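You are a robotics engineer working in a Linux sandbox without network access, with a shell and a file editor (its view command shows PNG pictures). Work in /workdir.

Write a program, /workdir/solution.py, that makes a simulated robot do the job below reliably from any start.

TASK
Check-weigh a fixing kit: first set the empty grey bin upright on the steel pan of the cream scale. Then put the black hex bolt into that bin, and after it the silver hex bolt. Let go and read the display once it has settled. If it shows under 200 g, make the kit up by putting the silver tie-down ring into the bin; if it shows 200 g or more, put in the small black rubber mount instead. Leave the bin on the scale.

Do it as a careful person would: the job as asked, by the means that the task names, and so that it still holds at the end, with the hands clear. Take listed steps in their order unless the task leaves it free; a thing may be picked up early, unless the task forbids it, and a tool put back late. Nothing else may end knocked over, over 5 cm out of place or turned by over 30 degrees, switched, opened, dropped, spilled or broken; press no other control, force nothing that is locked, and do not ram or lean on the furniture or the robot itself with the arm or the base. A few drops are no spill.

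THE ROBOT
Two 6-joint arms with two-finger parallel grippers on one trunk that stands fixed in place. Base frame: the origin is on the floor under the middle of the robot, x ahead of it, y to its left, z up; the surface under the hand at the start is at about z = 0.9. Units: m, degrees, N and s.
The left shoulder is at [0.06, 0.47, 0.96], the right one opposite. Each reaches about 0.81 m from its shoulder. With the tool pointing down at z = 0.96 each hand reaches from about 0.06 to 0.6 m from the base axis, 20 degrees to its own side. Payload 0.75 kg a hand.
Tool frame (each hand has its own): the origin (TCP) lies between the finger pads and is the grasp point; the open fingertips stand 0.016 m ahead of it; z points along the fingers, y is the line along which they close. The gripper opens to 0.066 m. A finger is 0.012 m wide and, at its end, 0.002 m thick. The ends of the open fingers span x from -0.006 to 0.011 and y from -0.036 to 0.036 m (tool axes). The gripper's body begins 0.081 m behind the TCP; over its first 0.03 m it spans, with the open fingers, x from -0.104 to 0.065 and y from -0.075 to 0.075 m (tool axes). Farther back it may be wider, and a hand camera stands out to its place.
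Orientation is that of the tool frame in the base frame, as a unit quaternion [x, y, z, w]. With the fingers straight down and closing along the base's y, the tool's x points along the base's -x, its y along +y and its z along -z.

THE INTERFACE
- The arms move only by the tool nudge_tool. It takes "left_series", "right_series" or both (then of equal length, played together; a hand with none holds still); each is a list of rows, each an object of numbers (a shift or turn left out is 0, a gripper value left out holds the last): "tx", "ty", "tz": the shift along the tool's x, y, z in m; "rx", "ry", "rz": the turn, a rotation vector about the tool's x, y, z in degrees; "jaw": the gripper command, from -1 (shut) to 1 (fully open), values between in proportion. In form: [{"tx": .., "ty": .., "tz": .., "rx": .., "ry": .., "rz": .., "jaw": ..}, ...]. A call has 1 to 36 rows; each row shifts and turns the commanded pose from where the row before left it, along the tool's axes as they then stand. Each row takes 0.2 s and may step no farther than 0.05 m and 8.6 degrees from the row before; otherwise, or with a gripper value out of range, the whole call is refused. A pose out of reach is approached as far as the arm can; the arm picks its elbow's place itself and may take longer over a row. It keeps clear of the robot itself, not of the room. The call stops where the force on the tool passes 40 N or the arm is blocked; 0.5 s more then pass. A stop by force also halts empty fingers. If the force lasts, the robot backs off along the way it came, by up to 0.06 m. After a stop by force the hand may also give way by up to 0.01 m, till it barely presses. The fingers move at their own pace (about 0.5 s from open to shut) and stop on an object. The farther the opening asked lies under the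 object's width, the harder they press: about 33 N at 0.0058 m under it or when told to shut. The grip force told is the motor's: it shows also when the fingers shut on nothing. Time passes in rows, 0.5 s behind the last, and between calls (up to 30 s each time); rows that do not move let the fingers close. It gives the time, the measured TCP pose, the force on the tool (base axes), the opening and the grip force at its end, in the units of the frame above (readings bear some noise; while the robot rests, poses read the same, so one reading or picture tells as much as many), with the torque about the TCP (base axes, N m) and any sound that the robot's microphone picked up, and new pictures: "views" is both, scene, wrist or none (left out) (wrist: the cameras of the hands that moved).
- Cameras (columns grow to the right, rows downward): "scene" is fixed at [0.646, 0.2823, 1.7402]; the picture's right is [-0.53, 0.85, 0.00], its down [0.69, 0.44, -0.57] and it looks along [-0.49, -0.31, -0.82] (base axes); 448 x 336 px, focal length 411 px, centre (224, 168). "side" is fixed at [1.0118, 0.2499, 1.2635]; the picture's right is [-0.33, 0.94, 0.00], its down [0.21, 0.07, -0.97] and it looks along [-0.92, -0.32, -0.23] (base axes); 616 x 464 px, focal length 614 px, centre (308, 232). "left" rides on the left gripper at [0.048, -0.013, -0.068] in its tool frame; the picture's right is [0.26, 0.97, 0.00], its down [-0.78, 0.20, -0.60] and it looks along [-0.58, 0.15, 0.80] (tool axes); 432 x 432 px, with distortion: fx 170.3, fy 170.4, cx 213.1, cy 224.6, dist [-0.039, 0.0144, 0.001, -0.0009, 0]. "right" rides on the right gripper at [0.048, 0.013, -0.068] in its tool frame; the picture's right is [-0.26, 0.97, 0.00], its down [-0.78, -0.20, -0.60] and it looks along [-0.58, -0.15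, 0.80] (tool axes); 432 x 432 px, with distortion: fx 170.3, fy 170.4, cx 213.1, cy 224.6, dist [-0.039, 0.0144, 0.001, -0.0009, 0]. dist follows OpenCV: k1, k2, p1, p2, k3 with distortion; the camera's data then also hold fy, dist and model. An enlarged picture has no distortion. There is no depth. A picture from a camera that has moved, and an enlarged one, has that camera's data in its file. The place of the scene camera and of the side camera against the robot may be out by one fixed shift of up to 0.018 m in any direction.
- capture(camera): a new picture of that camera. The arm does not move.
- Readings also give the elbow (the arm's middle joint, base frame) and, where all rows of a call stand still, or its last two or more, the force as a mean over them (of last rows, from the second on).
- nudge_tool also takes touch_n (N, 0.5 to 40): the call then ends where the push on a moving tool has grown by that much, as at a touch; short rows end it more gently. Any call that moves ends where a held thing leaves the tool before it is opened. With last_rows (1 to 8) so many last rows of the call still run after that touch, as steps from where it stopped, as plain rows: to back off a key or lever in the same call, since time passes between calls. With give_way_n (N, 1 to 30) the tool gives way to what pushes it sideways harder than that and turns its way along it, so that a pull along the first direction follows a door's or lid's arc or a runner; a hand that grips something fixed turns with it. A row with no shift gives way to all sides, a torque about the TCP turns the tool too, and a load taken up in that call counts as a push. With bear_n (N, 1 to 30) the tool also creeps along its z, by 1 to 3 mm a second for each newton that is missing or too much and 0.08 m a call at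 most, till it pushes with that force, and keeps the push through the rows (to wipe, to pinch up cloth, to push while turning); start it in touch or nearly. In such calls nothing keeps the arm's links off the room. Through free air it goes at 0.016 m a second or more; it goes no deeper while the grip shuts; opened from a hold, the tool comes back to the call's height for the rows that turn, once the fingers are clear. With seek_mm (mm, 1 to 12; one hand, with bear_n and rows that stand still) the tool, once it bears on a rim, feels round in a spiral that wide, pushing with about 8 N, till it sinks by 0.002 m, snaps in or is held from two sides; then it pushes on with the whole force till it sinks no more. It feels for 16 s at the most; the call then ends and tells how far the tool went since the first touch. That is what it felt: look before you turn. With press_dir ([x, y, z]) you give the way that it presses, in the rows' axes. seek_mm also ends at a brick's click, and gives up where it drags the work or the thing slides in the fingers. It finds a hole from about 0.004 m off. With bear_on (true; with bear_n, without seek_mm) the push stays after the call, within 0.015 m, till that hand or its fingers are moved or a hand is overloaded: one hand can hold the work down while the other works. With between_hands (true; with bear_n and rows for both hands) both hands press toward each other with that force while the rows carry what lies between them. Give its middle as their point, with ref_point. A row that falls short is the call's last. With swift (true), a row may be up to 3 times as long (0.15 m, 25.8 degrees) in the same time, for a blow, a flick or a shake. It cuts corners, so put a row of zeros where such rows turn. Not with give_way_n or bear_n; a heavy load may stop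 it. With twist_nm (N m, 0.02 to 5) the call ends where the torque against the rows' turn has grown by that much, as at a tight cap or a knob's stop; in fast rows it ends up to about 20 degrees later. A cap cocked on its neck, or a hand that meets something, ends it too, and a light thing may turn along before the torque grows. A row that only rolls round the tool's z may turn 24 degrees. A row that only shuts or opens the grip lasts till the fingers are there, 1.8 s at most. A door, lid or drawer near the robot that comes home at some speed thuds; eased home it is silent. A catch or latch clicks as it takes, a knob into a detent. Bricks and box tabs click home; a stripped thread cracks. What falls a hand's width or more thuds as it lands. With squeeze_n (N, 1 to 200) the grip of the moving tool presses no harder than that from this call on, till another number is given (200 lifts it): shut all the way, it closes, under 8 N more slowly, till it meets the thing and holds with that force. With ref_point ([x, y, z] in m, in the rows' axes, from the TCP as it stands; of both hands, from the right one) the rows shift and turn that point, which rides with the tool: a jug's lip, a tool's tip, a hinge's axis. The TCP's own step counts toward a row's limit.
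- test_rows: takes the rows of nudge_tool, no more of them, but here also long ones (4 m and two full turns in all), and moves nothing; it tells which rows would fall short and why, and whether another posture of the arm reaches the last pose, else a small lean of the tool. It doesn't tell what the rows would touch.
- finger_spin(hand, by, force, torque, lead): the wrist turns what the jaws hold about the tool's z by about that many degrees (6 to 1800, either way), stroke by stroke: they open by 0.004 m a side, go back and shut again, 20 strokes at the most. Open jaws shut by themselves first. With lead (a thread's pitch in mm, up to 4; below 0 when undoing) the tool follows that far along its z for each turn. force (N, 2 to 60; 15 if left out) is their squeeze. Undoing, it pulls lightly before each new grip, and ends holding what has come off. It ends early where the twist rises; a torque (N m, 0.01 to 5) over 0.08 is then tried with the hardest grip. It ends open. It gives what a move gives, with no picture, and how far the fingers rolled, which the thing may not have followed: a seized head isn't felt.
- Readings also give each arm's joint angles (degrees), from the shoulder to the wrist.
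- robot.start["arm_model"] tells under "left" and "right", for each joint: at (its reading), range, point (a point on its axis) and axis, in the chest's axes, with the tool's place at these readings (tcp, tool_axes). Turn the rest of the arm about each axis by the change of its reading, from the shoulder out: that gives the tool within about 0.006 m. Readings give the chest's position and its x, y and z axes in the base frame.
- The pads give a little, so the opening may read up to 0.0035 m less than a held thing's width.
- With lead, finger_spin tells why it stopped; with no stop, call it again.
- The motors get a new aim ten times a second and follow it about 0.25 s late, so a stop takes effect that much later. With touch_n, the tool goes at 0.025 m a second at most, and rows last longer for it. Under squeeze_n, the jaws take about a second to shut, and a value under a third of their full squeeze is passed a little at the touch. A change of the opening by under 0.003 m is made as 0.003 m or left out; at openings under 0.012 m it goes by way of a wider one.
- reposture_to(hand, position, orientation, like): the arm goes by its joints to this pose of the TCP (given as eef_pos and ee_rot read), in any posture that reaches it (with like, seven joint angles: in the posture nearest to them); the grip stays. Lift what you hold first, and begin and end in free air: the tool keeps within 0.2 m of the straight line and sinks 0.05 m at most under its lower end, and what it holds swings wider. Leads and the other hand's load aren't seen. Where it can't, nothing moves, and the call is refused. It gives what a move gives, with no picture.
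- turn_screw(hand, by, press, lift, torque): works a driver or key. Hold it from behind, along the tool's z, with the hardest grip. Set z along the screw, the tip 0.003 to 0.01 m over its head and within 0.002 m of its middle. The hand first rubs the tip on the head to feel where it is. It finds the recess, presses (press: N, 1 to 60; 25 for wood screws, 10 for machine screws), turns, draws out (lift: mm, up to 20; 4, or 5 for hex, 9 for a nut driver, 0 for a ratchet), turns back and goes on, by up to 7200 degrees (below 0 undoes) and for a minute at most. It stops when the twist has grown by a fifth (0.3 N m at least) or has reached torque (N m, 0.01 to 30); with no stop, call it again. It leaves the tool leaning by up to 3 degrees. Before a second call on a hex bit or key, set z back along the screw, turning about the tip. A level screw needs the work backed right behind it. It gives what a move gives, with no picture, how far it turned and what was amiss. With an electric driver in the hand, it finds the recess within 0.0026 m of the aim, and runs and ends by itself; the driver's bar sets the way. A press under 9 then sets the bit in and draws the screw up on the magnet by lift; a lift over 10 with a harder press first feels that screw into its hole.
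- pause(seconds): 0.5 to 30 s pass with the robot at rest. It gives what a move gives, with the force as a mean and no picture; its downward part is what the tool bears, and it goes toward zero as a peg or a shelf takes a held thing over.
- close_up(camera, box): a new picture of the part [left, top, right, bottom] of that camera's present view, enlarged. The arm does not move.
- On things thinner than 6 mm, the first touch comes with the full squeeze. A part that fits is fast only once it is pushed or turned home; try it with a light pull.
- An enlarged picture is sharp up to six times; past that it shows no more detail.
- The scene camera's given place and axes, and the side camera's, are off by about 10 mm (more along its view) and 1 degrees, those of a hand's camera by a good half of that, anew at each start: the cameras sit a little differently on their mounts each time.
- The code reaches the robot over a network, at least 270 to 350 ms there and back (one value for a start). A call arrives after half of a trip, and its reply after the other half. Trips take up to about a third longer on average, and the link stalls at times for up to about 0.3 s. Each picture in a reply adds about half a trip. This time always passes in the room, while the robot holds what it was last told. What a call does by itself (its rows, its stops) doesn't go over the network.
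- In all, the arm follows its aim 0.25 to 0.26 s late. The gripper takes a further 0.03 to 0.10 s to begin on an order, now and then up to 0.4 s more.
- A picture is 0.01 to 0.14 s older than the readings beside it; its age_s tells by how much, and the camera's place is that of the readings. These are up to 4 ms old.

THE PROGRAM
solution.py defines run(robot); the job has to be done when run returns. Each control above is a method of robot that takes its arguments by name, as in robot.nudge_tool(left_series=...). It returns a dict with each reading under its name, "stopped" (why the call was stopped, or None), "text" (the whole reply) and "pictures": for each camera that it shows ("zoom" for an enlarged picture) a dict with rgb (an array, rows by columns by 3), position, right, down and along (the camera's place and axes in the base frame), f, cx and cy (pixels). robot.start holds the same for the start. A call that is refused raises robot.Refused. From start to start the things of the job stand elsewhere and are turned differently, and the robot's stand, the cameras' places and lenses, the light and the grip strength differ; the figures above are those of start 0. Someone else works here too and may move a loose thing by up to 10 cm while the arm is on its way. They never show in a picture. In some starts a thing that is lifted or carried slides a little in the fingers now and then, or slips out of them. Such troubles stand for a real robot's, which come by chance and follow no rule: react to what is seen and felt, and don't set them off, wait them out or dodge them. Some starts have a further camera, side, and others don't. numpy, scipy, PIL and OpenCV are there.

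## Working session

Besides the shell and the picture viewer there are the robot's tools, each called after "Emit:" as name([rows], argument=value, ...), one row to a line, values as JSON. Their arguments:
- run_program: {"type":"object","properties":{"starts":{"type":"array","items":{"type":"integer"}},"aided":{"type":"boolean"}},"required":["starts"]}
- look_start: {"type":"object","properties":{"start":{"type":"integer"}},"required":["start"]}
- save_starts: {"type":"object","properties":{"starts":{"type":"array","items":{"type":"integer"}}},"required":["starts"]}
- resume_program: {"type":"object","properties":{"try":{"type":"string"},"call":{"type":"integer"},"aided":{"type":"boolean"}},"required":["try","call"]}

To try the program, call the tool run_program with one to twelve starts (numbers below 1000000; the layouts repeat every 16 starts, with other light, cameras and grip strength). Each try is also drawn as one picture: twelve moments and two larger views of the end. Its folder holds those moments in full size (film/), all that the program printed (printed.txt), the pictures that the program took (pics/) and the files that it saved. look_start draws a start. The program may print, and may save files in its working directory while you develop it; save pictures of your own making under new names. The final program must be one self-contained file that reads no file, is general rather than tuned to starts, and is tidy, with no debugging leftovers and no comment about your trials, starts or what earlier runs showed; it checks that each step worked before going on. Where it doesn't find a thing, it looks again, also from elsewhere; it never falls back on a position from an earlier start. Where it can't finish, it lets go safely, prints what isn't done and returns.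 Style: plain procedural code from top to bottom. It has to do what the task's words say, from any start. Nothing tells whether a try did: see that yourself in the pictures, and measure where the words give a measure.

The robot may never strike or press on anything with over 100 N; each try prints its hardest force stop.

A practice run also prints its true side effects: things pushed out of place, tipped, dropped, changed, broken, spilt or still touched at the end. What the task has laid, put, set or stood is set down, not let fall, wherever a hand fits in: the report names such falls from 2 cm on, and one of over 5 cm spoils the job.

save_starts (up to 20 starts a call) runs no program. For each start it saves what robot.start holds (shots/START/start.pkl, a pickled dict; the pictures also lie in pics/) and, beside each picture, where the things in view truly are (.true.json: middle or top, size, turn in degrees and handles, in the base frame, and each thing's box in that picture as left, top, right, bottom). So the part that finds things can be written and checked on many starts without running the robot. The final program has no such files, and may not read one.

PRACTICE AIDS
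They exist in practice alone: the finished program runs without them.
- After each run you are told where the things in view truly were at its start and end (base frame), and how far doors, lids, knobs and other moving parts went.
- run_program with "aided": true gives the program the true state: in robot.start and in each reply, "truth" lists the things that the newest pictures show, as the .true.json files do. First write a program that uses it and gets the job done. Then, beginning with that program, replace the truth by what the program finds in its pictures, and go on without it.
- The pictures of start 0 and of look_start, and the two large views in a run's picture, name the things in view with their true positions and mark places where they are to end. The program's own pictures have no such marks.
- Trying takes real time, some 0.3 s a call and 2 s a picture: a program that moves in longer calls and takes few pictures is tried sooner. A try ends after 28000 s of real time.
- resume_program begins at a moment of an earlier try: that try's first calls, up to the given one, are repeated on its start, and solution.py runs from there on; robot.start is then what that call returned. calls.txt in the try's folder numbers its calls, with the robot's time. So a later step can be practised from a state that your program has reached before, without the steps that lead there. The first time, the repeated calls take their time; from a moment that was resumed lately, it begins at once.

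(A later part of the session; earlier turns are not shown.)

View /workdir/tmp/m.png

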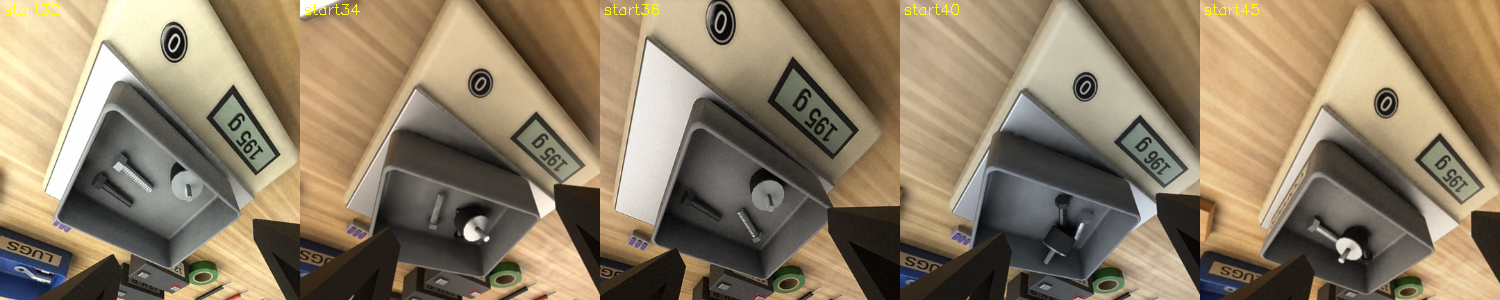

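```bash
cd /workdir && wc -l main.py && sed -n 1,420p main.py
```

```text
1179 main.py
"""Check-weigh a fixing kit: bin on the scale, two bolts in, read the display, add the ring or the mount.

All places are kept in one level frame tied to the scale. Each camera, and with it each hand, is
brought into that frame by fitting the scale's outline in its pictures. Lengths are in m, angles in degrees.
"""
from itertools import product

import cv2
import numpy as np
from scipy import ndimage
from scipy.optimize import least_squares
from scipy.spatial.transform import Rotation

TABLE_Z = 0.9
LIMIT_G, LEAST_G = 200, 5
UP = np.array([0.0, 0.0, 1.0])

# The scale, from the middle of its foot; x points from the display to the pan.
PAN, PAN_HALF = np.array([0.025, 0.0, 0.041]), np.array([0.068, 0.088])
DISPLAY, DISPLAY_HALF = np.array([-0.0712, 0.0296, 0.037]), np.array([0.0134, 0.0381])
WINDOW_HALF = np.array([0.01, 0.0347])
BIN_HALF, BIN_HEIGHT, BIN_WALL = np.array([0.0536, 0.0637]), 0.05, 0.0021

# The gripper and the arm.
TIP, FULL_OPENING = 0.016, 0.066
WRIST_REACH = 0.585
CARRY_Z = TABLE_Z + 0.135
RELEASE, STRAIGHT, BIN_FLOOR = 0.012, 0.025, 0.003

# For each part: its shape, the point to pinch (across its y), its width there, and the opening to come with.
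PARTS = {
    "black bolt": {"shape": "bolt", "pinch": (0, 0, 0.0065), "width": 0.012, "opening": 0.034},
    "silver bolt": {"shape": "bolt", "pinch": (0, 0, 0.0065), "width": 0.012, "opening": 0.034},
    "tie-down ring": {"shape": "ring", "pinch": (-0.015, 0, 0.0075), "width": 0.038, "opening": 0.058},
    "rubber mount": {"shape": "mount", "pinch": (0, 0, 0.015), "width": 0.029, "opening": 0.05},
}

# The display's digits, about a millimetre to a mark.
FONT = """
..#####+. ..+###+.. .+#####+. .+#####+. ....+##+. .#######+ ..#####+. +#######+ .+#####+. .+#####+.
.+##+###+ .+####+.. +###+###+ +###+###+ ...+###+. +###+++++ .+##+###+ +#######+ .###++##+ +###+###.
.##+..##+ +#++##+.. +##+..##+ +##..+##+ ...####+. +##+..... +##+..++. ......##+ +##+..+#+ +##..+##+
+##...+#+ ...+##+.. ......##+ ......##+ ..+#+##+. +##...... +##...... .....+#+. +##...+#+ +#+...+#+
+##...+#+ ...+##+.. .....+##+ .....+##+ .+##.+#+. +######+. +#+++#+.. ....+##+. .##+++##+ +#+...+#+
+##...+## ...+##+.. ....+##+. ...###+.. .##+.+#+. +#######+ +#######+ ....##+.. ..+####+. +##+.+###
+##...+## ...+##+.. ...+##+.. ...+###+. +#+..+#+. ++++..##+ +##+.+##+ ...+##+.. .+##+###+ .#######+
+##...+#+ ...+##+.. ..+##+... ......##+ ##+++###+ ......+## +##...+#+ ...##+... +##...+## ..+++++#+
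+##...+#+ ...+##+.. .+##+.... .++...+#+ ######### ......+## +##...+#+ ..+##+... +##...+## ......+#+
.##+..##+ ...+##+.. +##+..... +##...##+ +++++###+ +##...+#+ +##+..##+ ..+##.... +##...+## +#+..+##+
.+######. +#######+ +#######+ +#######+ .....+#+. +#######+ .+######+ ..+##.... +###++##+ +######+.
..+####.. +######## +######## .+#####+. .....+#+. .+#####+. ..+####+. ..+#+.... .+#####+. .+####+..
"""


class Trouble(Exception):
    """A step that cannot be finished."""


# ---------------------------------------------------------------- geometry

def turn(axis, degrees):
    return Rotation.from_euler(axis, degrees, degrees=True).as_matrix()


def rotation_vector(rot):
    return Rotation.from_matrix(rot).as_rotvec(degrees=True)


def from_vector(vector):
    return Rotation.from_rotvec(vector, degrees=True).as_matrix()


def bearing(vector):
    return np.degrees(np.arctan2(vector[1], vector[0]))


def wrap(degrees, period=360):
    return (degrees + period / 2) % period - period / 2


def at_height(point, z):
    return np.array([point[0], point[1], z])


def hand_rotation(heading, tilt=0.0, lean=0.0):
    """Fingers down, closing across the heading; tilt points them along it and lean to its left."""
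    return turn("z", heading) @ turn("y", -tilt) @ turn("x", lean) @ np.diag([-1.0, 1.0, -1.0])


def box(low, high):
    return np.array([[x, y, z] for x in (low[0], high[0]) for y in (low[1], high[1]) for z in (low[2], high[2])])


def rod(a, b, radius, sides=12):
    a, b = np.array(a, float), np.array(b, float)
    u = np.cross(b - a, UP if a[2] == b[2] else [1, 0, 0])
    v = np.cross(b - a, u)
    angles = np.arange(sides)[:, None] * 2 * np.pi / sides
    rim = radius * (np.cos(angles) * u / np.linalg.norm(u) + np.sin(angles) * v / np.linalg.norm(v))
    return np.concatenate([a + rim, b + rim])


def rectangle(centre, half):
    return [centre + np.array([a * half[0], b * half[1], 0]) for a, b in ((-1, -1), (1, -1), (1, 1), (-1, 1))]


HOOP = [(0.009 + 0.0155 * np.cos(a), 0.0155 * np.sin(a), 0.004) for a in np.radians(np.arange(0, 361, 30))]
SOLIDS = {
    "bolt": [rod((-0.021, 0, 0.0065), (-0.014, 0, 0.0065), 0.0075, 6),
             rod((-0.014, 0, 0.0065), (0.021, 0, 0.0065), 0.004)],
    "ring": [box((-0.0265, -0.0195, 0.001), (-0.0075, 0.0195, 0.0145))]
            + [rod(a, b, 0.0027, 6) for a, b in zip(HOOP, HOOP[1:])],
    "mount": [rod((0, 0, 0), (0, 0, 0.022), 0.015), rod((0, 0, 0.022), (0, 0, 0.04), 0.003)],
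    "bin": [np.array(rectangle(0 * UP, BIN_HALF - BIN_WALL) + rectangle(BIN_HEIGHT * UP, BIN_HALF))],
    "scale": [box((-0.098, -0.093, 0), (0.098, 0.093, 0.03)),
              np.array(rectangle(PAN, PAN_HALF)), np.array(rectangle(DISPLAY, DISPLAY_HALF))],
}
SYMMETRY = {"bolt": 360, "ring": 360, "mount": 1, "bin": 180, "scale": 360}


def placed(thing, points):
    """Points given in a thing's own axes, in the common frame."""
    return thing["place"] + np.asarray(points, float) @ thing["rot"].T


def moved_by(thing, x, y, yaw=0):
    return dict(thing, place=thing["place"] + [x, y, 0], rot=turn("z", yaw) @ thing["rot"])


def levelled(thing, z=None):
    return dict(thing, place=at_height(thing["place"], thing["place"][2] if z is None else z),
                rot=turn("z", bearing(thing["rot"][:, 0])))


def backed_off(pose, distance):
    """A tool's position and rotation, this far back along its fingers."""
    return pose["place"] - distance * pose["rot"][:, 2], pose["rot"]


def finger_corners(width, side, z):
    """The cross-section of one wedge-shaped finger at the tool's z."""
    back = TIP - z
    inner = width / 2 + 0.001
    return np.array([[x, side * y, z] for x in (-0.0048 - 0.186 * back, 0.0048 + 0.222 * back)
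                     for y in (inner, inner + 0.002 + 0.37 * back)])


def finger_points(width):
    return np.concatenate([finger_corners(width, side, z) for side in (-1, 1) for z in np.linspace(TIP, -0.06, 16)])


def gripper_points(width):
    body = [[x, y, -0.081] for x in np.linspace(-0.104, 0.065, 7) for y in np.linspace(-0.075, 0.075, 7)]
    return np.concatenate([finger_points(width), body])


def clearance(points, things):
    """The least distance from the points to the things' bounding boxes; below zero inside."""
    least = 1.0
    for thing in things:
        corners = np.concatenate(SOLIDS[thing["shape"]])
        local = (points - thing["place"]) @ thing["rot"]
        beyond = np.maximum(corners.min(0) - local, local - corners.max(0))
        least = min(least, (np.linalg.norm(np.maximum(beyond, 0), axis=1) + np.minimum(beyond.max(1), 0)).min())
    return least


# ---------------------------------------------------------------- pictures

def project(pic, points):
    d = np.asarray(points, float) - pic["position"]
    depth = np.maximum(d @ pic["along"], 1e-3)
    x, y = d @ pic["right"] / depth, d @ pic["down"] / depth
    if "dist" in pic:
        k1, k2, p1, p2, k3 = pic["dist"]
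        r2 = np.minimum(x * x + y * y, 4.0)
        gain = 1 + r2 * (k1 + r2 * (k2 + r2 * k3))
        x, y = (x * gain + 2 * p1 * x * y + p2 * (r2 + 2 * x * x),
                y * gain + 2 * p2 * x * y + p1 * (r2 + 2 * y * y))
    return np.stack([pic["cx"] - 0.5 + pic["f"] * x, pic["cy"] - 0.5 + pic.get("fy", pic["f"]) * y], -1)


def sample(image, uv):
    flat = np.clip(uv, -1e4, 1e4).astype(np.float32).reshape(uv.shape[0], -1, 2)
    values = cv2.remap(image.astype(np.float32), flat[..., 0], flat[..., 1], cv2.INTER_LINEAR)
    return values.reshape(uv.shape[:-1] + image.shape[2:])


def blank_out(pic, points, margin=2):
    """Mark the part of the picture that these points span as hidden; what is behind the camera is cut off first."""
    depth = (points - pic["position"]) @ pic["along"] - 0.01
    ahead, behind = np.flatnonzero(depth >= 0), np.flatnonzero(depth < 0)
    if len(ahead) == 0:
        return
    cuts = [points[a] + (points[b] - points[a]) * depth[a] / (depth[a] - depth[b]) for a, b in product(ahead, behind)]
    hidden = np.zeros(pic["clear"].shape, np.uint8)
    cv2.fillConvexPoly(hidden, cv2.convexHull(project(pic, [*points[ahead], *cuts]).astype(np.int32)), 1)
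    pic["clear"] = pic["clear"] * (1 - cv2.dilate(hidden, np.ones((2 * margin + 1,) * 2)))


def top_view(pic, centre, count, step):
    """The level plane through centre as seen from above (rows along x), and which of it is table in view."""
    offsets = np.arange(-count, count + 1) * step
    points = centre + np.stack(np.meshgrid(offsets, offsets, [0], indexing="ij"), -1)[:, :, 0]
    uv = project(pic, points)
    normal, edge = pic["table"]
    return sample(pic["rgb"], uv), (sample(pic["clear"], uv) > 0.99) & (points @ normal > edge)


def silhouette(shape, eye, yaw, count, step):
    """How much less warm than wood a shape makes the top view, seen from eye (relative to its foot)."""
    paint = np.zeros((6 * count + 3,) * 2, np.uint8)
    for k, solid in enumerate(SOLIDS[shape]):
        points = solid @ turn("z", yaw).T
        flat = eye[:2] + (points - eye)[:, :2] * eye[2] / (eye[2] - points[:, 2:])
        corners = np.round((flat[:, ::-1] * 3 / step + 3 * count + 1) * 16).astype(np.int32)
        cream = shape == "scale" and k == 0
        cv2.fillConvexPoly(paint, cv2.convexHull(corners), 140 if cream else 255, cv2.LINE_8, 4)
    return cv2.resize(paint.astype(np.float32) / 255, (2 * count + 1,) * 2, interpolation=cv2.INTER_AREA)


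def best_peaks(shape, scores, yaws, centre, step, apart, keep):
    """The highest separate peaks of a stack of score maps, one map for each yaw."""
    best = np.max(scores, 0).astype(np.float32)
    peaks = np.argwhere((best == ndimage.maximum_filter(best, apart)) & (best > 0.2))
    peaks = sorted(peaks, key=lambda ij: -best[ij[0], ij[1]])[:keep]
    return [{"shape": shape, "place": centre + np.r_[(ij - len(best) // 2) * step, 0], "score": best[ij[0], ij[1]],
             "rot": turn("z", yaws[np.argmax([score[ij[0], ij[1]] for score in scores])])} for ij in peaks]


def match(pic, shape, centre, radius, yaws, step, keep=1):
    """The best places for a shape around centre, by its outline against the warm-coloured wood."""
    eye = pic["position"] - centre
    corners = np.concatenate(SOLIDS[shape])
    rise = corners[:, 2].max() / eye[2]
    margin = 0.014 if shape in ("bin", "scale") else 0.008
    extent = (np.linalg.norm(corners[:, :2], axis=1).max() + rise * np.linalg.norm(eye[:2])) / (1 - rise)
    size = int((extent + margin) / step) + 1
    rgb, valid = top_view(pic, centre, int(radius / step) + size, step)
    if valid.mean() < 0.03 or not 0 < rise < 0.7:
        return []
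    warmth = rgb[..., 0] - rgb[..., 2]
    wood = max(np.percentile(warmth[valid], 80), 25)
    valid = valid.astype(np.float32)
    grey = valid * (1 - np.clip(warmth / wood, 0, 1.1)).astype(np.float32)
    scores = []
    for yaw in yaws:
        paint = silhouette(shape, eye, yaw, size, step)
        near = (ndimage.distance_transform_edt(paint < 0.3) * step < margin).astype(np.float32)
        paint = cv2.GaussianBlur(paint, (0, 0), 0.7) * near
        n, g, gg, t, tt, gt = (cv2.matchTemplate(a, b, cv2.TM_CCORR) for a, b in (
            (valid, near), (grey, near), (grey * grey, near), (valid, paint), (valid, paint * paint), (grey, paint)))
        n = np.maximum(n, 1)
        spread = np.maximum(tt - t * t / n, 1) * (np.maximum(gg - g * g / n, 0) + 0.01 * n)
        scores.append((gt - g * t / n) / np.sqrt(spread) * np.clip(t / paint.sum() / 0.8, 0, 1))
    return best_peaks(shape, scores, yaws, centre, step, size, keep)


def search(pic, shape, centre, radius, keep=3):
    """Match from coarse to fine; the candidates, best first."""
    step = 0.004 if shape in ("bin", "scale") else 0.0015
    yaws = np.arange(0, SYMMETRY[shape], 15)
    found = []
    for rough in match(pic, shape, np.array(centre, float), radius, yaws, step, keep):
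        for nearer in match(pic, shape, rough["place"], 6 * step, yaws, step):
            close_yaws = bearing(nearer["rot"][:, 0]) + np.arange(-10, 11, 2)[:SYMMETRY[shape]]
            found += match(pic, shape, nearer["place"], 3 * step, close_yaws, step / 2)
    return sorted(found, key=lambda thing: -thing["score"])


def colours(pic, thing):
    """The colours inside a thing's outline, in units of the brightness around it."""
    step = 0.003 if thing["shape"] == "bin" else 0.0008
    rgb, valid = top_view(pic, thing["place"], 80, step)
    paint = silhouette(thing["shape"], pic["position"] - thing["place"], bearing(thing["rot"][:, 0]), 80, step)
    core = cv2.erode(paint, np.ones((3, 3))) > 0.5
    around = ndimage.distance_transform_edt(paint < 0.5) // 8 == 1
    if not (core & valid).any() or not (around & valid).any():
        return np.zeros((1, 3))
    return rgb[core & valid] / max(np.percentile(rgb.mean(2)[around & valid], 60), 1)


# ---------------------------------------------------------------- edge fits
# An edge is (start, end, kind). kind weighs the rise in (light, warmth) to its right; (0, 0) takes any change.

def edge_points(edges, spacing):
    points, ways, kinds = [], [], []
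    for a, b, kind in edges:
        count = max(4, int(np.linalg.norm(b - a) / spacing))
        points.append(a + np.linspace(0.08, 0.92, count)[:, None] * (b - a))
        ways.append(np.tile((b - a) / np.linalg.norm(b - a), (count, 1)))
        kinds.append(np.tile(kind, (count, 1)))
    return np.concatenate(points), np.concatenate(ways), np.concatenate(kinds)


def edge_axes(pic, points, ways):
    """Edge points in the picture, with the directions along and across their edges."""
    uv = project(pic, points)
    along = project(pic, points + 0.001 * ways) - uv
    along /= np.linalg.norm(along, axis=-1, keepdims=True) + 1e-9
    return uv, along, along[..., ::-1] * [-1, 1]


def light_and_warmth(rgb):
    rgb = cv2.GaussianBlur(rgb.astype(np.float32), (0, 0), 0.8)
    light = rgb.mean(2)
    return np.dstack([light / max(np.percentile(light, 70), 20), 8 * (rgb[..., 0] - rgb[..., 2]) / (3 * light + 40)])


def fit_edges(pic, edges, thing, shifts, turns, reaches, pivot=None, spacing=0.004):
    """Move a thing until its edges lie on those in the picture.

    shifts and turns say how far it may be off on each axis, reaches how many pixels each round looks across
    an edge. "score" is the share of its visible edges that were met, "seen" the share that is visible.
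    """
    points, ways, kinds = edge_points(edges, spacing)
    image = light_and_warmth(pic["rgb"])
    pivot = thing["place"] if pivot is None else pivot

    def moved(x):
        swing = from_vector(x[3:] * turns)
        return dict(thing, place=pivot + swing @ (thing["place"] - pivot) + x[:3] * shifts, rot=swing @ thing["rot"])

    def misfit(x):
        return ((project(pic, placed(moved(x), points[good])) - target) * across[good]).sum(1)

    def residuals(x):
        off = misfit(x) / max(0.7, reach / 3)
        return np.r_[np.sign(off) * np.sqrt(np.log1p(off ** 2)), x]

    x = np.zeros(6)
    for reach in reaches:
        uv, along, across = edge_axes(pic, placed(moved(x), points), ways @ moved(x)["rot"].T)
        steps = np.arange(-reach - 1.5, reach + 1.6, 0.25)
        grid = (uv[:, None, None] + steps[:, None, None] * across[:, None, None]
                + np.arange(-2, 3)[:, None] * along[:, None, None])
        clear = sample(pic["clear"], grid).min(2) > 0.9
        seen = clear[:, np.abs(steps) < 3.6].all(1)
        profile = sample(image, grid).mean(2)
        rise = profile[:, 10:] - profile[:, :-10]
        strength = np.where(kinds.any(1)[:, None], (rise * kinds[:, None]).sum(2), np.linalg.norm(rise, axis=2))
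        middle, offsets = strength[:, 1:-1], steps[6:-6]
        peak = (middle >= strength[:, 2:]) & (middle >= strength[:, :-2]) & clear[:, 12:] & clear[:, :-12]
        merit = np.sqrt(np.where(peak & (middle > 0.04), middle, 0)) * np.exp(-0.5 * (offsets / reach) ** 2)
        good = seen & (merit.max(1) > 0)
        if good.sum() < 12:
            return dict(thing, score=0.0, seen=0.0)
        target = (uv + offsets[merit.argmax(1), None] * across)[good]
        x = least_squares(residuals, x, max_nfev=8).x
    close = np.abs(misfit(x)) < max(1.2, pixels_for(pic, thing, 0.001))
    return dict(moved(x), score=close.sum() / seen.sum(), seen=seen.mean())


def best_of(fits, least_seen):
    return max((fit for fit in fits if fit["seen"] > least_seen), key=lambda fit: fit["score"], default={"score": 0.0})


def outline(corners, kind):
    return [(a, b, kind) for a, b in zip(corners, corners[1:] + corners[:1])]


def pixels_for(pic, thing, distance):
    return distance * pic["f"] / np.linalg.norm(thing["place"] - pic["position"])


def narrowing(pic, thing, distance):
    """Reaches for fit_edges that start at about this distance and end at two pixels."""
    return np.geomspace(max(pixels_for(pic, thing, distance), 4), max(pixels_for(pic, thing, 0.0015), 2), 7)


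def fit_scale(pic, scale, shifts, turns, distance, pivot=None):
    edges = outline(rectangle(PAN, PAN_HALF), (0, 1)) + outline(rectangle(DISPLAY, DISPLAY_HALF), (0.5, 0.5))
    return fit_edges(pic, edges, scale, shifts, turns, narrowing(pic, scale, distance), pivot)


def fit_bin(pic, bin_, shifts, turns, distance=0.015, on_wood=True):
    """Fit the bin; on the wood its unmistakable outline is fitted first and gives the score."""
    eye = (pic["position"] - bin_["place"]) @ bin_["rot"]
    contour, inside = [], outline(rectangle(BIN_HEIGHT * UP, BIN_HALF - BIN_WALL), (1, 0))
    for rim, foot in zip(outline(rectangle(BIN_HEIGHT * UP, BIN_HALF), (-1, 0)),
                         outline(rectangle(0 * UP, BIN_HALF - 0.001), None)):
        facing = np.cross(rim[1] - rim[0], UP) @ (eye - rim[0]) > 0
        contour.append((foot if facing else rim)[:2])
        inside += [rim] if facing else []
    edges = [(a, b, (0, 0)) for a, b in contour] + inside
    if not on_wood:
        return fit_edges(pic, edges, bin_, shifts, turns, narrowing(pic, bin_, distance))
    rough = fit_edges(pic, [(a, b, (0, 1)) for a, b in contour], bin_, shifts, turns, narrowing(pic, bin_, distance))
    return dict(fit_edges(pic, edges, rough, shifts, turns, narrowing(pic, rough, 0.003)), score=rough["score"])


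def fit_fingers(pic, tool, width):
    """Where the fingers appear in their hand's own picture."""
    edges = []
    for side in (-1, 1):
        tip, base = finger_corners(width, side, TIP), finger_corners(width, side, -0.015)
        edges += [(a, b, (-side, 0)) for a, b in ((base[0], tip[0]), (tip[0], tip[2]), (tip[3], base[3]))]
    points, ways, kinds = edge_points(edges, 0.004)
    light = np.log(cv2.GaussianBlur(pic["rgb"].astype(np.float32).mean(2), (0, 0), 1.5) + 12)
    outward = 3 * kinds[:, :1] * edge_axes(pic, placed(tool, points), ways @ tool["rot"].T)[2]
    shifts = np.stack(np.meshgrid(*[np.linspace(-0.024, 0.024, 25)] * 3), -1).reshape(-1, 1, 3)
    uv = project(pic, placed(tool, points + shifts))
    contrast = np.minimum(sample(light, uv + outward) - sample(light, uv - outward), 1).mean(1)
    rough = dict(tool, place=placed(tool, shifts[contrast.argmax(), 0]))
    return fit_edges(pic, edges, rough, 0.005, 0.01, (5, 3, 2), spacing=0.002)


# ---------------------------------------------------------------- the robot

def set_up(robot):
    """The program's state: readings, each camera's correction, each arm's command, and the things found."""
    start = robot.start
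    rig = {"robot": robot, "readings": dict(start), "things": {}, "in bin": {}, "table": (UP, 0.0)}
    for camera, pic in start["pictures"].items():
        rig[camera] = {"skew": np.eye(3), "shift": np.zeros(3), "mount": np.zeros(3), "view": pic}
    for hand in ("left", "right"):
        model = start["arm_model"][hand]
        joints = np.array(model["point"])
        rig[hand].update(
            aim=read_pose(rig, hand),
```

```bash
cd /workdir && sed -n 420,820p main.py
```

```text
            aim=read_pose(rig, hand),
            shoulder=start["chest position"] + joints[1] @ np.array(start["chest axes"]),
            links=np.linalg.norm(np.diff([joints[1], joints[3], joints[5], model["tcp"]], axis=0), axis=1))
    return rig


def read_pose(rig, hand):
    readings = rig["readings"]
    return np.array(readings[hand + "_eef_pos"]), Rotation.from_quat(readings[hand + "_ee_rot"]).as_matrix()


def tool_of(rig, hand):
    position, rot = read_pose(rig, hand)
    return {"place": position + rig[hand]["shift"], "rot": rig[hand]["skew"] @ rot}


def opening_of(rig, hand):
    return rig["readings"][hand + "_grip_width"]


def corrected(rig, camera, pic):
    """A picture with its camera's place and axes in the common frame, and the fingers marked as hidden."""
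    state = rig[camera]
    pic = dict(pic, clear=np.ones(pic["rgb"].shape[:2], np.float32), table=rig["table"])
    for axis in ("right", "down", "along"):
        pic[axis] = state["skew"] @ pic[axis]
    if "aim" not in state:
        return dict(pic, position=pic["position"] + state["shift"])
    tool = tool_of(rig, camera)
    offset = state["skew"] @ (pic["position"] - read_pose(rig, camera)[0])
    pic["position"] = placed(tool, state["mount"]) + offset
    for finger in np.split(finger_points(opening_of(rig, camera)), 2):
        blank_out(pic, placed(tool, finger))
    return pic


def look(rig, camera):
    rig[camera]["view"] = rig["robot"].capture(camera=camera)["pictures"][camera]
    return corrected(rig, camera, rig[camera]["view"])


def look_closely(rig, camera, point, radius):
    """An enlarged picture of the surroundings of a point, or None if the camera's last view does not hold it."""
    view = corrected(rig, camera, rig[camera]["view"])
    size = np.array(view["rgb"].shape[1::-1])
    uv = project(view, point + np.array(rectangle(np.zeros(3), (radius, radius))))
    low, high = np.clip(uv.min(0), 0, size), np.clip(uv.max(0), 0, size)
    if (high - low).min() < 8:
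        return None
    span = size * np.clip(((high - low) / size).max(), 1 / 6, 1)
    corner = np.clip((low + high - span) / 2, 0, size - span)
    reply = rig["robot"].close_up(camera=camera, box=[int(v) for v in np.r_[corner, corner + span]])
    return corrected(rig, camera, reply["pictures"]["zoom"])


def wrist_offset(rig, hand, position, rot):
    """The way from the shoulder to the wrist, and the fingers' direction, as the motors count them."""
    arm = rig[hand]
    fingers = arm["skew"].T @ rot[:, 2]
    return position - arm["shift"] - arm["links"][2] * fingers - arm["shoulder"], fingers


def reachable(rig, hand, positions, rot):
    """Whether the arm takes these poses without being stretched, folded up or straight at the wrist."""
    wrist, fingers = wrist_offset(rig, hand, positions, rot)
    upper, fore, _ = rig[hand]["links"]
    x, y, z = np.transpose(wrist)
    level, distance = np.hypot(x, y), np.linalg.norm(wrist, axis=-1)
    elbow = np.arccos(np.clip((fore ** 2 + distance ** 2 - upper ** 2) / (2 * fore * distance), -1, 1))
    slope = np.arctan2(z, level) - elbow
    outward, sideways = (fingers[0] * x + fingers[1] * y) / level, (fingers[1] * x - fingers[0] * y) / level
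    forward = outward * np.cos(slope) + fingers[2] * np.sin(slope)
    downward = outward * np.sin(slope) - fingers[2] * np.cos(slope)
    return ((0.17 < distance) & (distance <= WRIST_REACH) & (-0.5 < forward) & (forward < 0.92)
            & (np.abs(sideways) < 2.5 * downward))


def drawn_in(rig, hand, position, rot):
    """The position, moved level toward the shoulder as far as the arm's reach asks for."""
    wrist, _ = wrist_offset(rig, hand, position, rot)
    level = np.linalg.norm(wrist[:2])
    excess = level - np.sqrt(max((WRIST_REACH - 0.005) ** 2 - wrist[2] ** 2, 0.01))
    return position - max(excess, 0) * at_height(wrist, 0) / level


def outward_heading(rig, hand, point):
    return bearing(point - rig[hand]["shift"] - rig[hand]["shoulder"])


def nudge(rig, hand, rows, **options):
    reply = rig["robot"].nudge_tool(**{hand + "_series": rows}, **options)
    rig["readings"].update(reply)
    return reply["stopped"]


def move(rig, hand, poses, step=0.03, fine=False, **options):
    """Go through (position, rotation) poses in straight lines; tells why the arm stopped early, or None.

    The soft joints leave the tool off its command; a fine move allows for the present lag.
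    """
    arm = rig[hand]
    lag = arm["aim"][0] - read_pose(rig, hand)[0] if fine else 0
    path = [arm["aim"]]
    for position, rot in poses:
        start, start_rot = path[-1]
        shift, swing = position - arm["shift"] + lag - start, rotation_vector(start_rot.T @ arm["skew"].T @ rot)
        count = int(max(np.linalg.norm(shift) / step, np.linalg.norm(swing) / 7)) + 1
        path += [(start + shift * k / count, start_rot @ from_vector(swing * k / count)) for k in range(1, count + 1)]
    for first in range(0, len(path) - 1, 36):
        leg = path[first:first + 37]
        rows = [dict(zip(("tx", "ty", "tz", "rx", "ry", "rz"),
                         map(float, np.r_[(b - a) @ rot_a, rotation_vector(rot_a.T @ rot_b)])))
                for (a, rot_a), (b, rot_b) in zip(leg, leg[1:])]
        stopped = nudge(rig, hand, rows, **options)
        arm["aim"] = leg[-1]
        if stopped:
            position, rot = read_pose(rig, hand)
            if np.allclose(leg[0][1], leg[-1][1], atol=1e-4) and len(poses) == 1:
                way = (leg[-1][0] - leg[0][0]) / max(np.linalg.norm(leg[-1][0] - leg[0][0]), 1e-6)
                position, rot = leg[0][0] + way * ((position - leg[0][0]) @ way), leg[0][1]
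            arm["aim"] = (position, rot)
            return stopped
    return None


def shift_by(rig, hand, shift, **options):
    """Move the command straight by this much, without turning."""
    position, rot = rig[hand]["aim"]
    return move(rig, hand, [(position + rig[hand]["shift"] + shift, rig[hand]["skew"] @ rot)], **options)


def travel(rig, hand, position, rot, last=()):
    """Rise to the carrying height, cross over, and come down to the pose, as near to it as the arm reaches."""
    tool = tool_of(rig, hand)
    poses = []
    if tool["place"][2] < CARRY_Z - 0.01:
        poses.append((at_height(tool["place"], CARRY_Z), tool["rot"]))
    above = at_height(position, max(position[2], CARRY_Z))
    outward = outward_heading(rig, hand, (tool["place"] + position) / 2)
    before, after = (wrap(bearing(r[:, 1]) - 90 - outward) for r in (tool["rot"], rot))
    if abs(after - before) > 120:
        middle = (tool["place"] + above) / 2
        poses.append((at_height(middle, max(middle[2], CARRY_Z)), hand_rotation(outward + (before + after) / 2)))
    poses += [(above, rot), (position, rot), *last]
    return move(rig, hand, [(drawn_in(rig, hand, p, r), r) for p, r in poses])


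def set_opening(rig, hand, width):
    nudge(rig, hand, [{"jaw": float(np.clip(2 * width / FULL_OPENING - 1, -1, 1))}])


def holds(rig, hand):
    return rig["readings"][hand + "_grasp_force"] > 5 and opening_of(rig, hand) > 0.001


def touch_down(rig, hand, way, goal):
    """Go on along a direction in small steps till the tool meets a surface; tells how far short of goal that is.

    The tool must have been moving this way, so that the force it starts with is the joints' friction.
    """
    free = np.inf
    trace = []  # dbg
    for _ in range(20):
        push = -way @ rig["readings"][hand + "_ft_force"]
        free = min(free, push)
        short = (goal - tool_of(rig, hand)["place"]) @ way
        trace.append(f"{short * 1000:.1f}/{push:.1f}")  # dbg
        if push > free + 6 or short < -0.016 or shift_by(rig, hand, 0.003 * way):
            break
    print(f"   touch {hand}", *trace)  # dbg
    return short


def withdraw(rig, hand, distance=0.06):
    shift_by(rig, hand, -distance * tool_of(rig, hand)["rot"][:, 2], step=0.015)


def pinch(rig, hand, width):
    """Shut the fingers. If they do not stop on something of about this width, open them again and withdraw."""
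    rig[hand]["pinched at"], opening = tool_of(rig, hand), opening_of(rig, hand)
    set_opening(rig, hand, 0)
    print("   grip", hand, opening_of(rig, hand), rig["readings"][hand + "_grasp_force"])  # dbg
    if holds(rig, hand) and abs(opening_of(rig, hand) - width) < 0.006:
        return True
    set_opening(rig, hand, opening)
    withdraw(rig, hand)
    return False


def set_down(rig, hand, pose, ease, spread):
    """Lower what the hand holds toward a pose till it stands, take the push off, and open by spread."""
    if move(rig, hand, [(pose["place"] + 0.008 * UP, pose["rot"])], step=0.006, fine=True):
        return False
    short = touch_down(rig, hand, -UP, pose["place"])
    print("   set off", (tool_of(rig, hand)["place"] - pose["place"]) * 1000)  # dbg
    if short > 0.025 or not holds(rig, hand):
        return False
    shift_by(rig, hand, ease * UP, step=0.006)
    print("   eased", (tool_of(rig, hand)["place"] - pose["place"]) * 1000)  # dbg
    set_opening(rig, hand, opening_of(rig, hand) + spread)
    return True


def put_back(rig, hand):
    """If the hand still holds a thing, set it down where it was taken."""
    if holds(rig, hand):
        print("   PUT BACK", hand)  # dbg
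        pose = rig[hand]["pinched at"]
        travel(rig, hand, pose["place"] + 0.025 * UP, pose["rot"])
        if not set_down(rig, hand, pose, 0.006, 0.02):
            touch_down(rig, hand, -UP, pose["place"])
            set_opening(rig, hand, opening_of(rig, hand) + 0.02)
        withdraw(rig, hand)


def park(rig, hand):
    side = 1 if hand == "left" else -1
    travel(rig, hand, rig[hand]["shoulder"] + [0.17, -side * 0.12, 0.17], hand_rotation(-side * 20))


def view_from(rig, hand, point, height, swing=0.0):
    """Bring a hand's camera to this height over the point and look at it, clear of the fingers."""
    heading = outward_heading(rig, hand, point) + swing
    rot = hand_rotation(heading, 20)
    position = point + turn("z", heading) @ [0.068 - 0.5 * height, 0, height - 0.048]
    travel(rig, hand, position, rot)
    return look(rig, hand)


# ---------------------------------------------------------------- calibration

def align(rig, camera, seen):
    """Correct a camera so that the scale, as it saw it, comes to lie where the common frame has it."""
    scale, state = rig["things"]["scale"], rig[camera]
    pivot = state["view"]["position"] + state["shift"] if camera == "scene" else tool_of(rig, camera)["place"]
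    swing = scale["rot"] @ seen["rot"].T
    state["shift"] = state["shift"] + scale["place"] + swing @ (pivot - seen["place"]) - pivot
    state["skew"] = swing @ state["skew"]
    print(f"   {camera}: shift {state['shift'] * 1000} skew {rotation_vector(state['skew'])} mount {state['mount'] * 1000} {seen['score']:.2f} {seen['seen']:.2f}")  # dbg


def find_table_edge(rig, camera):
    """Note where the wood ends on the robot's side of the scale, which stands square to that edge."""
    scale = rig["things"]["scale"]
    pic = corrected(rig, camera, rig[camera]["view"])
    xs, ys = np.mgrid[-0.14:-0.4:-0.002, -0.3:0.3:0.01]
    rgb = sample(pic["rgb"], project(pic, placed(scale, np.dstack([xs, ys, 0 * xs]))))
    warmth = np.median(rgb[..., 0] - rgb[..., 2], 1)
    edge = xs[warmth > 0.5 * np.percentile(warmth, 95), 0].min(initial=xs.max())
    rig["table"] = (scale["rot"][:, 0], scale["place"] @ scale["rot"][:, 0] + edge + 0.004)
    print("   table edge", edge)  # dbg


def find_scale(rig):
    """Tie the common frame to the scale, as the scene camera or, failing that, a hand's camera finds it."""
    ahead = np.array([0.4, 0, TABLE_Z])
    for camera in ("scene", "scene", "right", "left"):
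        fixed = camera == "scene"
        pic = look(rig, camera) if fixed else view_from(rig, camera, ahead, 0.3)
        for rough in search(pic, "scale", ahead, 0.3):
            closer = look_closely(rig, camera, rough["place"], 0.13) or pic
            seen = best_of([fit_scale(closer, moved_by(rough, x, y), 0.015, 1 if fixed else 4, distance)
                            for x, y, distance in product((0, -0.007, 0.007), (0, -0.007, 0.007), (0.005, 0.015))], 0.6)
            if seen["score"] > 0.88:
                rig["things"]["scale"] = levelled(seen, TABLE_Z)
                align(rig, camera, seen)
                find_table_edge(rig, camera)
                return
        if not fixed:
            park(rig, camera)
    raise Trouble("the scale was not found")


def scale_from_hand(pic, scale, pivot):
    """The scale as a hand's camera has it, which may be some centimetres and degrees off."""
    fits = []
    for rough in match(pic, "scale", scale["place"], 0.09, bearing(scale["rot"][:, 0]) + np.arange(-12, 13, 4), 0.004):
        for offset in ((0, 0, 0), (0.018, 0, 0), (-0.018, 0, 0), (0, 0.018, 0), (0, -0.018, 0)):
            ray = rough["place"] + offset - pic["position"]
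            for tip in (from_vector([x, y, 0]) for x, y in product((0, -5, 5), repeat=2)):
                guess = dict(rough, place=pic["position"] + ray * ray[2] / (ray @ tip[:, 2]), rot=tip @ rough["rot"])
                fits.append(fit_scale(pic, guess, (0.03, 0.03, 0.008), 5.0, 0.015, pivot))
    print("   scale", [round(float(f["score"]), 2) for f in sorted(fits, key=lambda f: -f["score"])[::6]])  # dbg
    return best_of(fits, 0.7)


def calibrate_hand(rig, hand):
    """Find the hand's fingers and the scale in its camera's picture, and correct its readings by them."""
    scale = rig["things"]["scale"]
    park(rig, "left" if hand == "right" else "right")
    fingers_found = False
    for height, swing in ((0.26, 0), (0.24, 25), (0.28, -25), (0.22, 0), (0.3, 10)):
        pic = view_from(rig, hand, scale["place"], height, swing)
        tool = tool_of(rig, hand)
        if not fingers_found:
            fingers = fit_fingers(dict(pic, clear=np.ones_like(pic["clear"])), tool, opening_of(rig, hand))
            print("   fingers", fingers["score"])  # dbg
            if fingers["score"] < 0.7:
                continue
            fingers_found = True
            rig[hand]["mount"] = (tool["place"] - fingers["place"]) @ tool["rot"]
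            pic = corrected(rig, hand, rig[hand]["view"])
        seen = scale_from_hand(pic, scale, tool["place"])
        if seen["score"] > 0.9:
            align(rig, hand, seen)
            return
    raise Trouble(f"the {hand} hand's camera did not find the scale")


# ---------------------------------------------------------------- looking at the table and the scale

def without_scale(rig, pic):
    """The picture with the scale hidden, and the bin too if it stands on it."""
    pic = dict(pic)
    blank_out(pic, placed(rig["things"]["scale"], np.concatenate(SOLIDS["scale"])))
    if "bin" in rig["things"]:
        blank_out(pic, placed(rig["things"]["bin"], SOLIDS["bin"][0]), 4)
    return pic


def survey(rig, hand, use_scene):
    """Pictures of a hand's side of the table, each with the middle and the radius of the area to search in it."""
    side = 1 if hand == "left" else -1
    centre = rig["things"]["scale"]["place"] + [-0.02, 0.26 * side, 0]
    park(rig, "left" if hand == "right" else "right")
    park(rig, hand)
    set_opening(rig, hand, FULL_OPENING)
    if use_scene:
        look(rig, "scene")
        for offset in (0, 0.12, -0.2):
            point = centre + [0, offset * side, 0]
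            pic = look_closely(rig, "scene", point, 0.17)
            if pic is not None:
                yield pic, point, 0.22
    for x, y, swing in ((0, -0.07, 0), (0, 0.09, 0), (0.08, -0.1, 30), (0.08, 0.1, -30), (-0.08, -0.2, 0), (0, 0.24, 0)):
        point = centre + [x, y * side, 0]
        yield view_from(rig, hand, point, 0.22, swing * side), point, 0.15


def scale_views(rig):
    """The right hand's pictures of the pan and the display, from several sides."""
    point = placed(rig["things"]["scale"], PAN - [0.04, 0, 0])
    for height, swing in ((0.2, 0), (0.22, -25), (0.18, 20), (0.25, -45)):
        yield view_from(rig, "right", point, height, swing)


def find_bin_on_pan(rig, expected):
    """Note where the bin stands on the pan; tells whether it was seen there."""
    for view in scale_views(rig):
        pic = look_closely(rig, "right", expected["place"] + BIN_HEIGHT / 2 * UP, 0.1) or view
        for offsets, yaws in ((np.linspace(-0.026, 0.026, 5), [0]), (np.linspace(-0.04, 0.04, 6), range(-75, 91, 15))):
            guesses = [moved_by(expected, x, y, yaw) for x, y, yaw in product(offsets, offsets, yaws)]
            fits = [fit_bin(pic, guess, (0.008, 0.008, 0.003), (1, 1, 4), 0.01, on_wood=False) for guess in guesses]
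            seen = best_of(fits, 0.6)
            print("   on pan", sorted({round(float(f["score"]), 2) for f in fits})[::-1][:5], (seen.get("place", 0) - expected["place"]) * 1000, rotation_vector(seen.get("rot", np.eye(3)) @ expected["rot"].T))  # dbg
            if seen["score"] > 0.7:
                rig["things"]["bin"] = levelled(seen, expected["place"][2])
                return True
    return False


def number_in(pic, scale):
    """The number on the display in this picture, or None."""
    window = dict(scale, place=placed(scale, DISPLAY))
    edges = outline(rectangle(0 * UP, WINDOW_HALF), (-1, 0))
    seen = best_of([fit_edges(pic, edges, moved_by(window, x, 0), 0.006, 1.0,
                              narrowing(pic, window, 0.008), spacing=0.002) for x in (0, -0.006, 0.006)], 0.9)
    if seen["score"] < 0.8:
        return None
    down, right = np.mgrid[-18:12, -66:67] * 0.0005
    light = sample(pic["rgb"], project(pic, placed(seen, np.dstack([-down, -right, 0 * down])))).mean(2)
    ink = 1 - light / np.maximum(ndimage.grey_closing(light, (15, 15)), 1)
    marks = np.array([[".+#".find(mark) for mark in row] for row in FONT.strip().splitlines()], np.float32)
    glyphs = [cv2.resize(marks[:, 10 * digit:10 * digit + 9], None, fx=2, fy=2) for digit in range(10)]
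    scores = np.array([cv2.matchTemplate(ink, glyph, cv2.TM_CCOEFF_NORMED).max(0) for glyph in glyphs])
    # The text is centred, so each count of digits has columns of its own. Ink before the first is a digit missed.
    for count in (4, 3, 2, 1):
        columns = np.round(41 + 19.4 * (np.arange(count) - (count - 1) / 2)).astype(int)
        slots = np.array([scores[:, column - 3:column + 4].max(1) for column in columns])
        if slots.max(1).min() > 0.7 and np.percentile(ink[:, 3:columns[0] - 3], 97) < 0.4 * ink.max():
            print("   digits", slots.argmax(1), np.round(slots.max(1) * 100), np.percentile(ink[:, 3:columns[0] - 3], 97) / ink.max())  # dbg
            return int("".join(map(str, slots.argmax(1))))
    return None


def read_display(rig):
    """The weight in g, once two readings a second apart agree."""
    scale = rig["things"]["scale"]
    for view in scale_views(rig):
        last = None
        for _ in range(5):
            weight = number_in(look_closely(rig, "right", placed(scale, DISPLAY), 0.05) or view, scale)
            if weight is None:
                break
            if weight == last:
                return weight
            last = weight
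            rig["robot"].pause(seconds=1.0)
    raise Trouble("the display could not be read")
```

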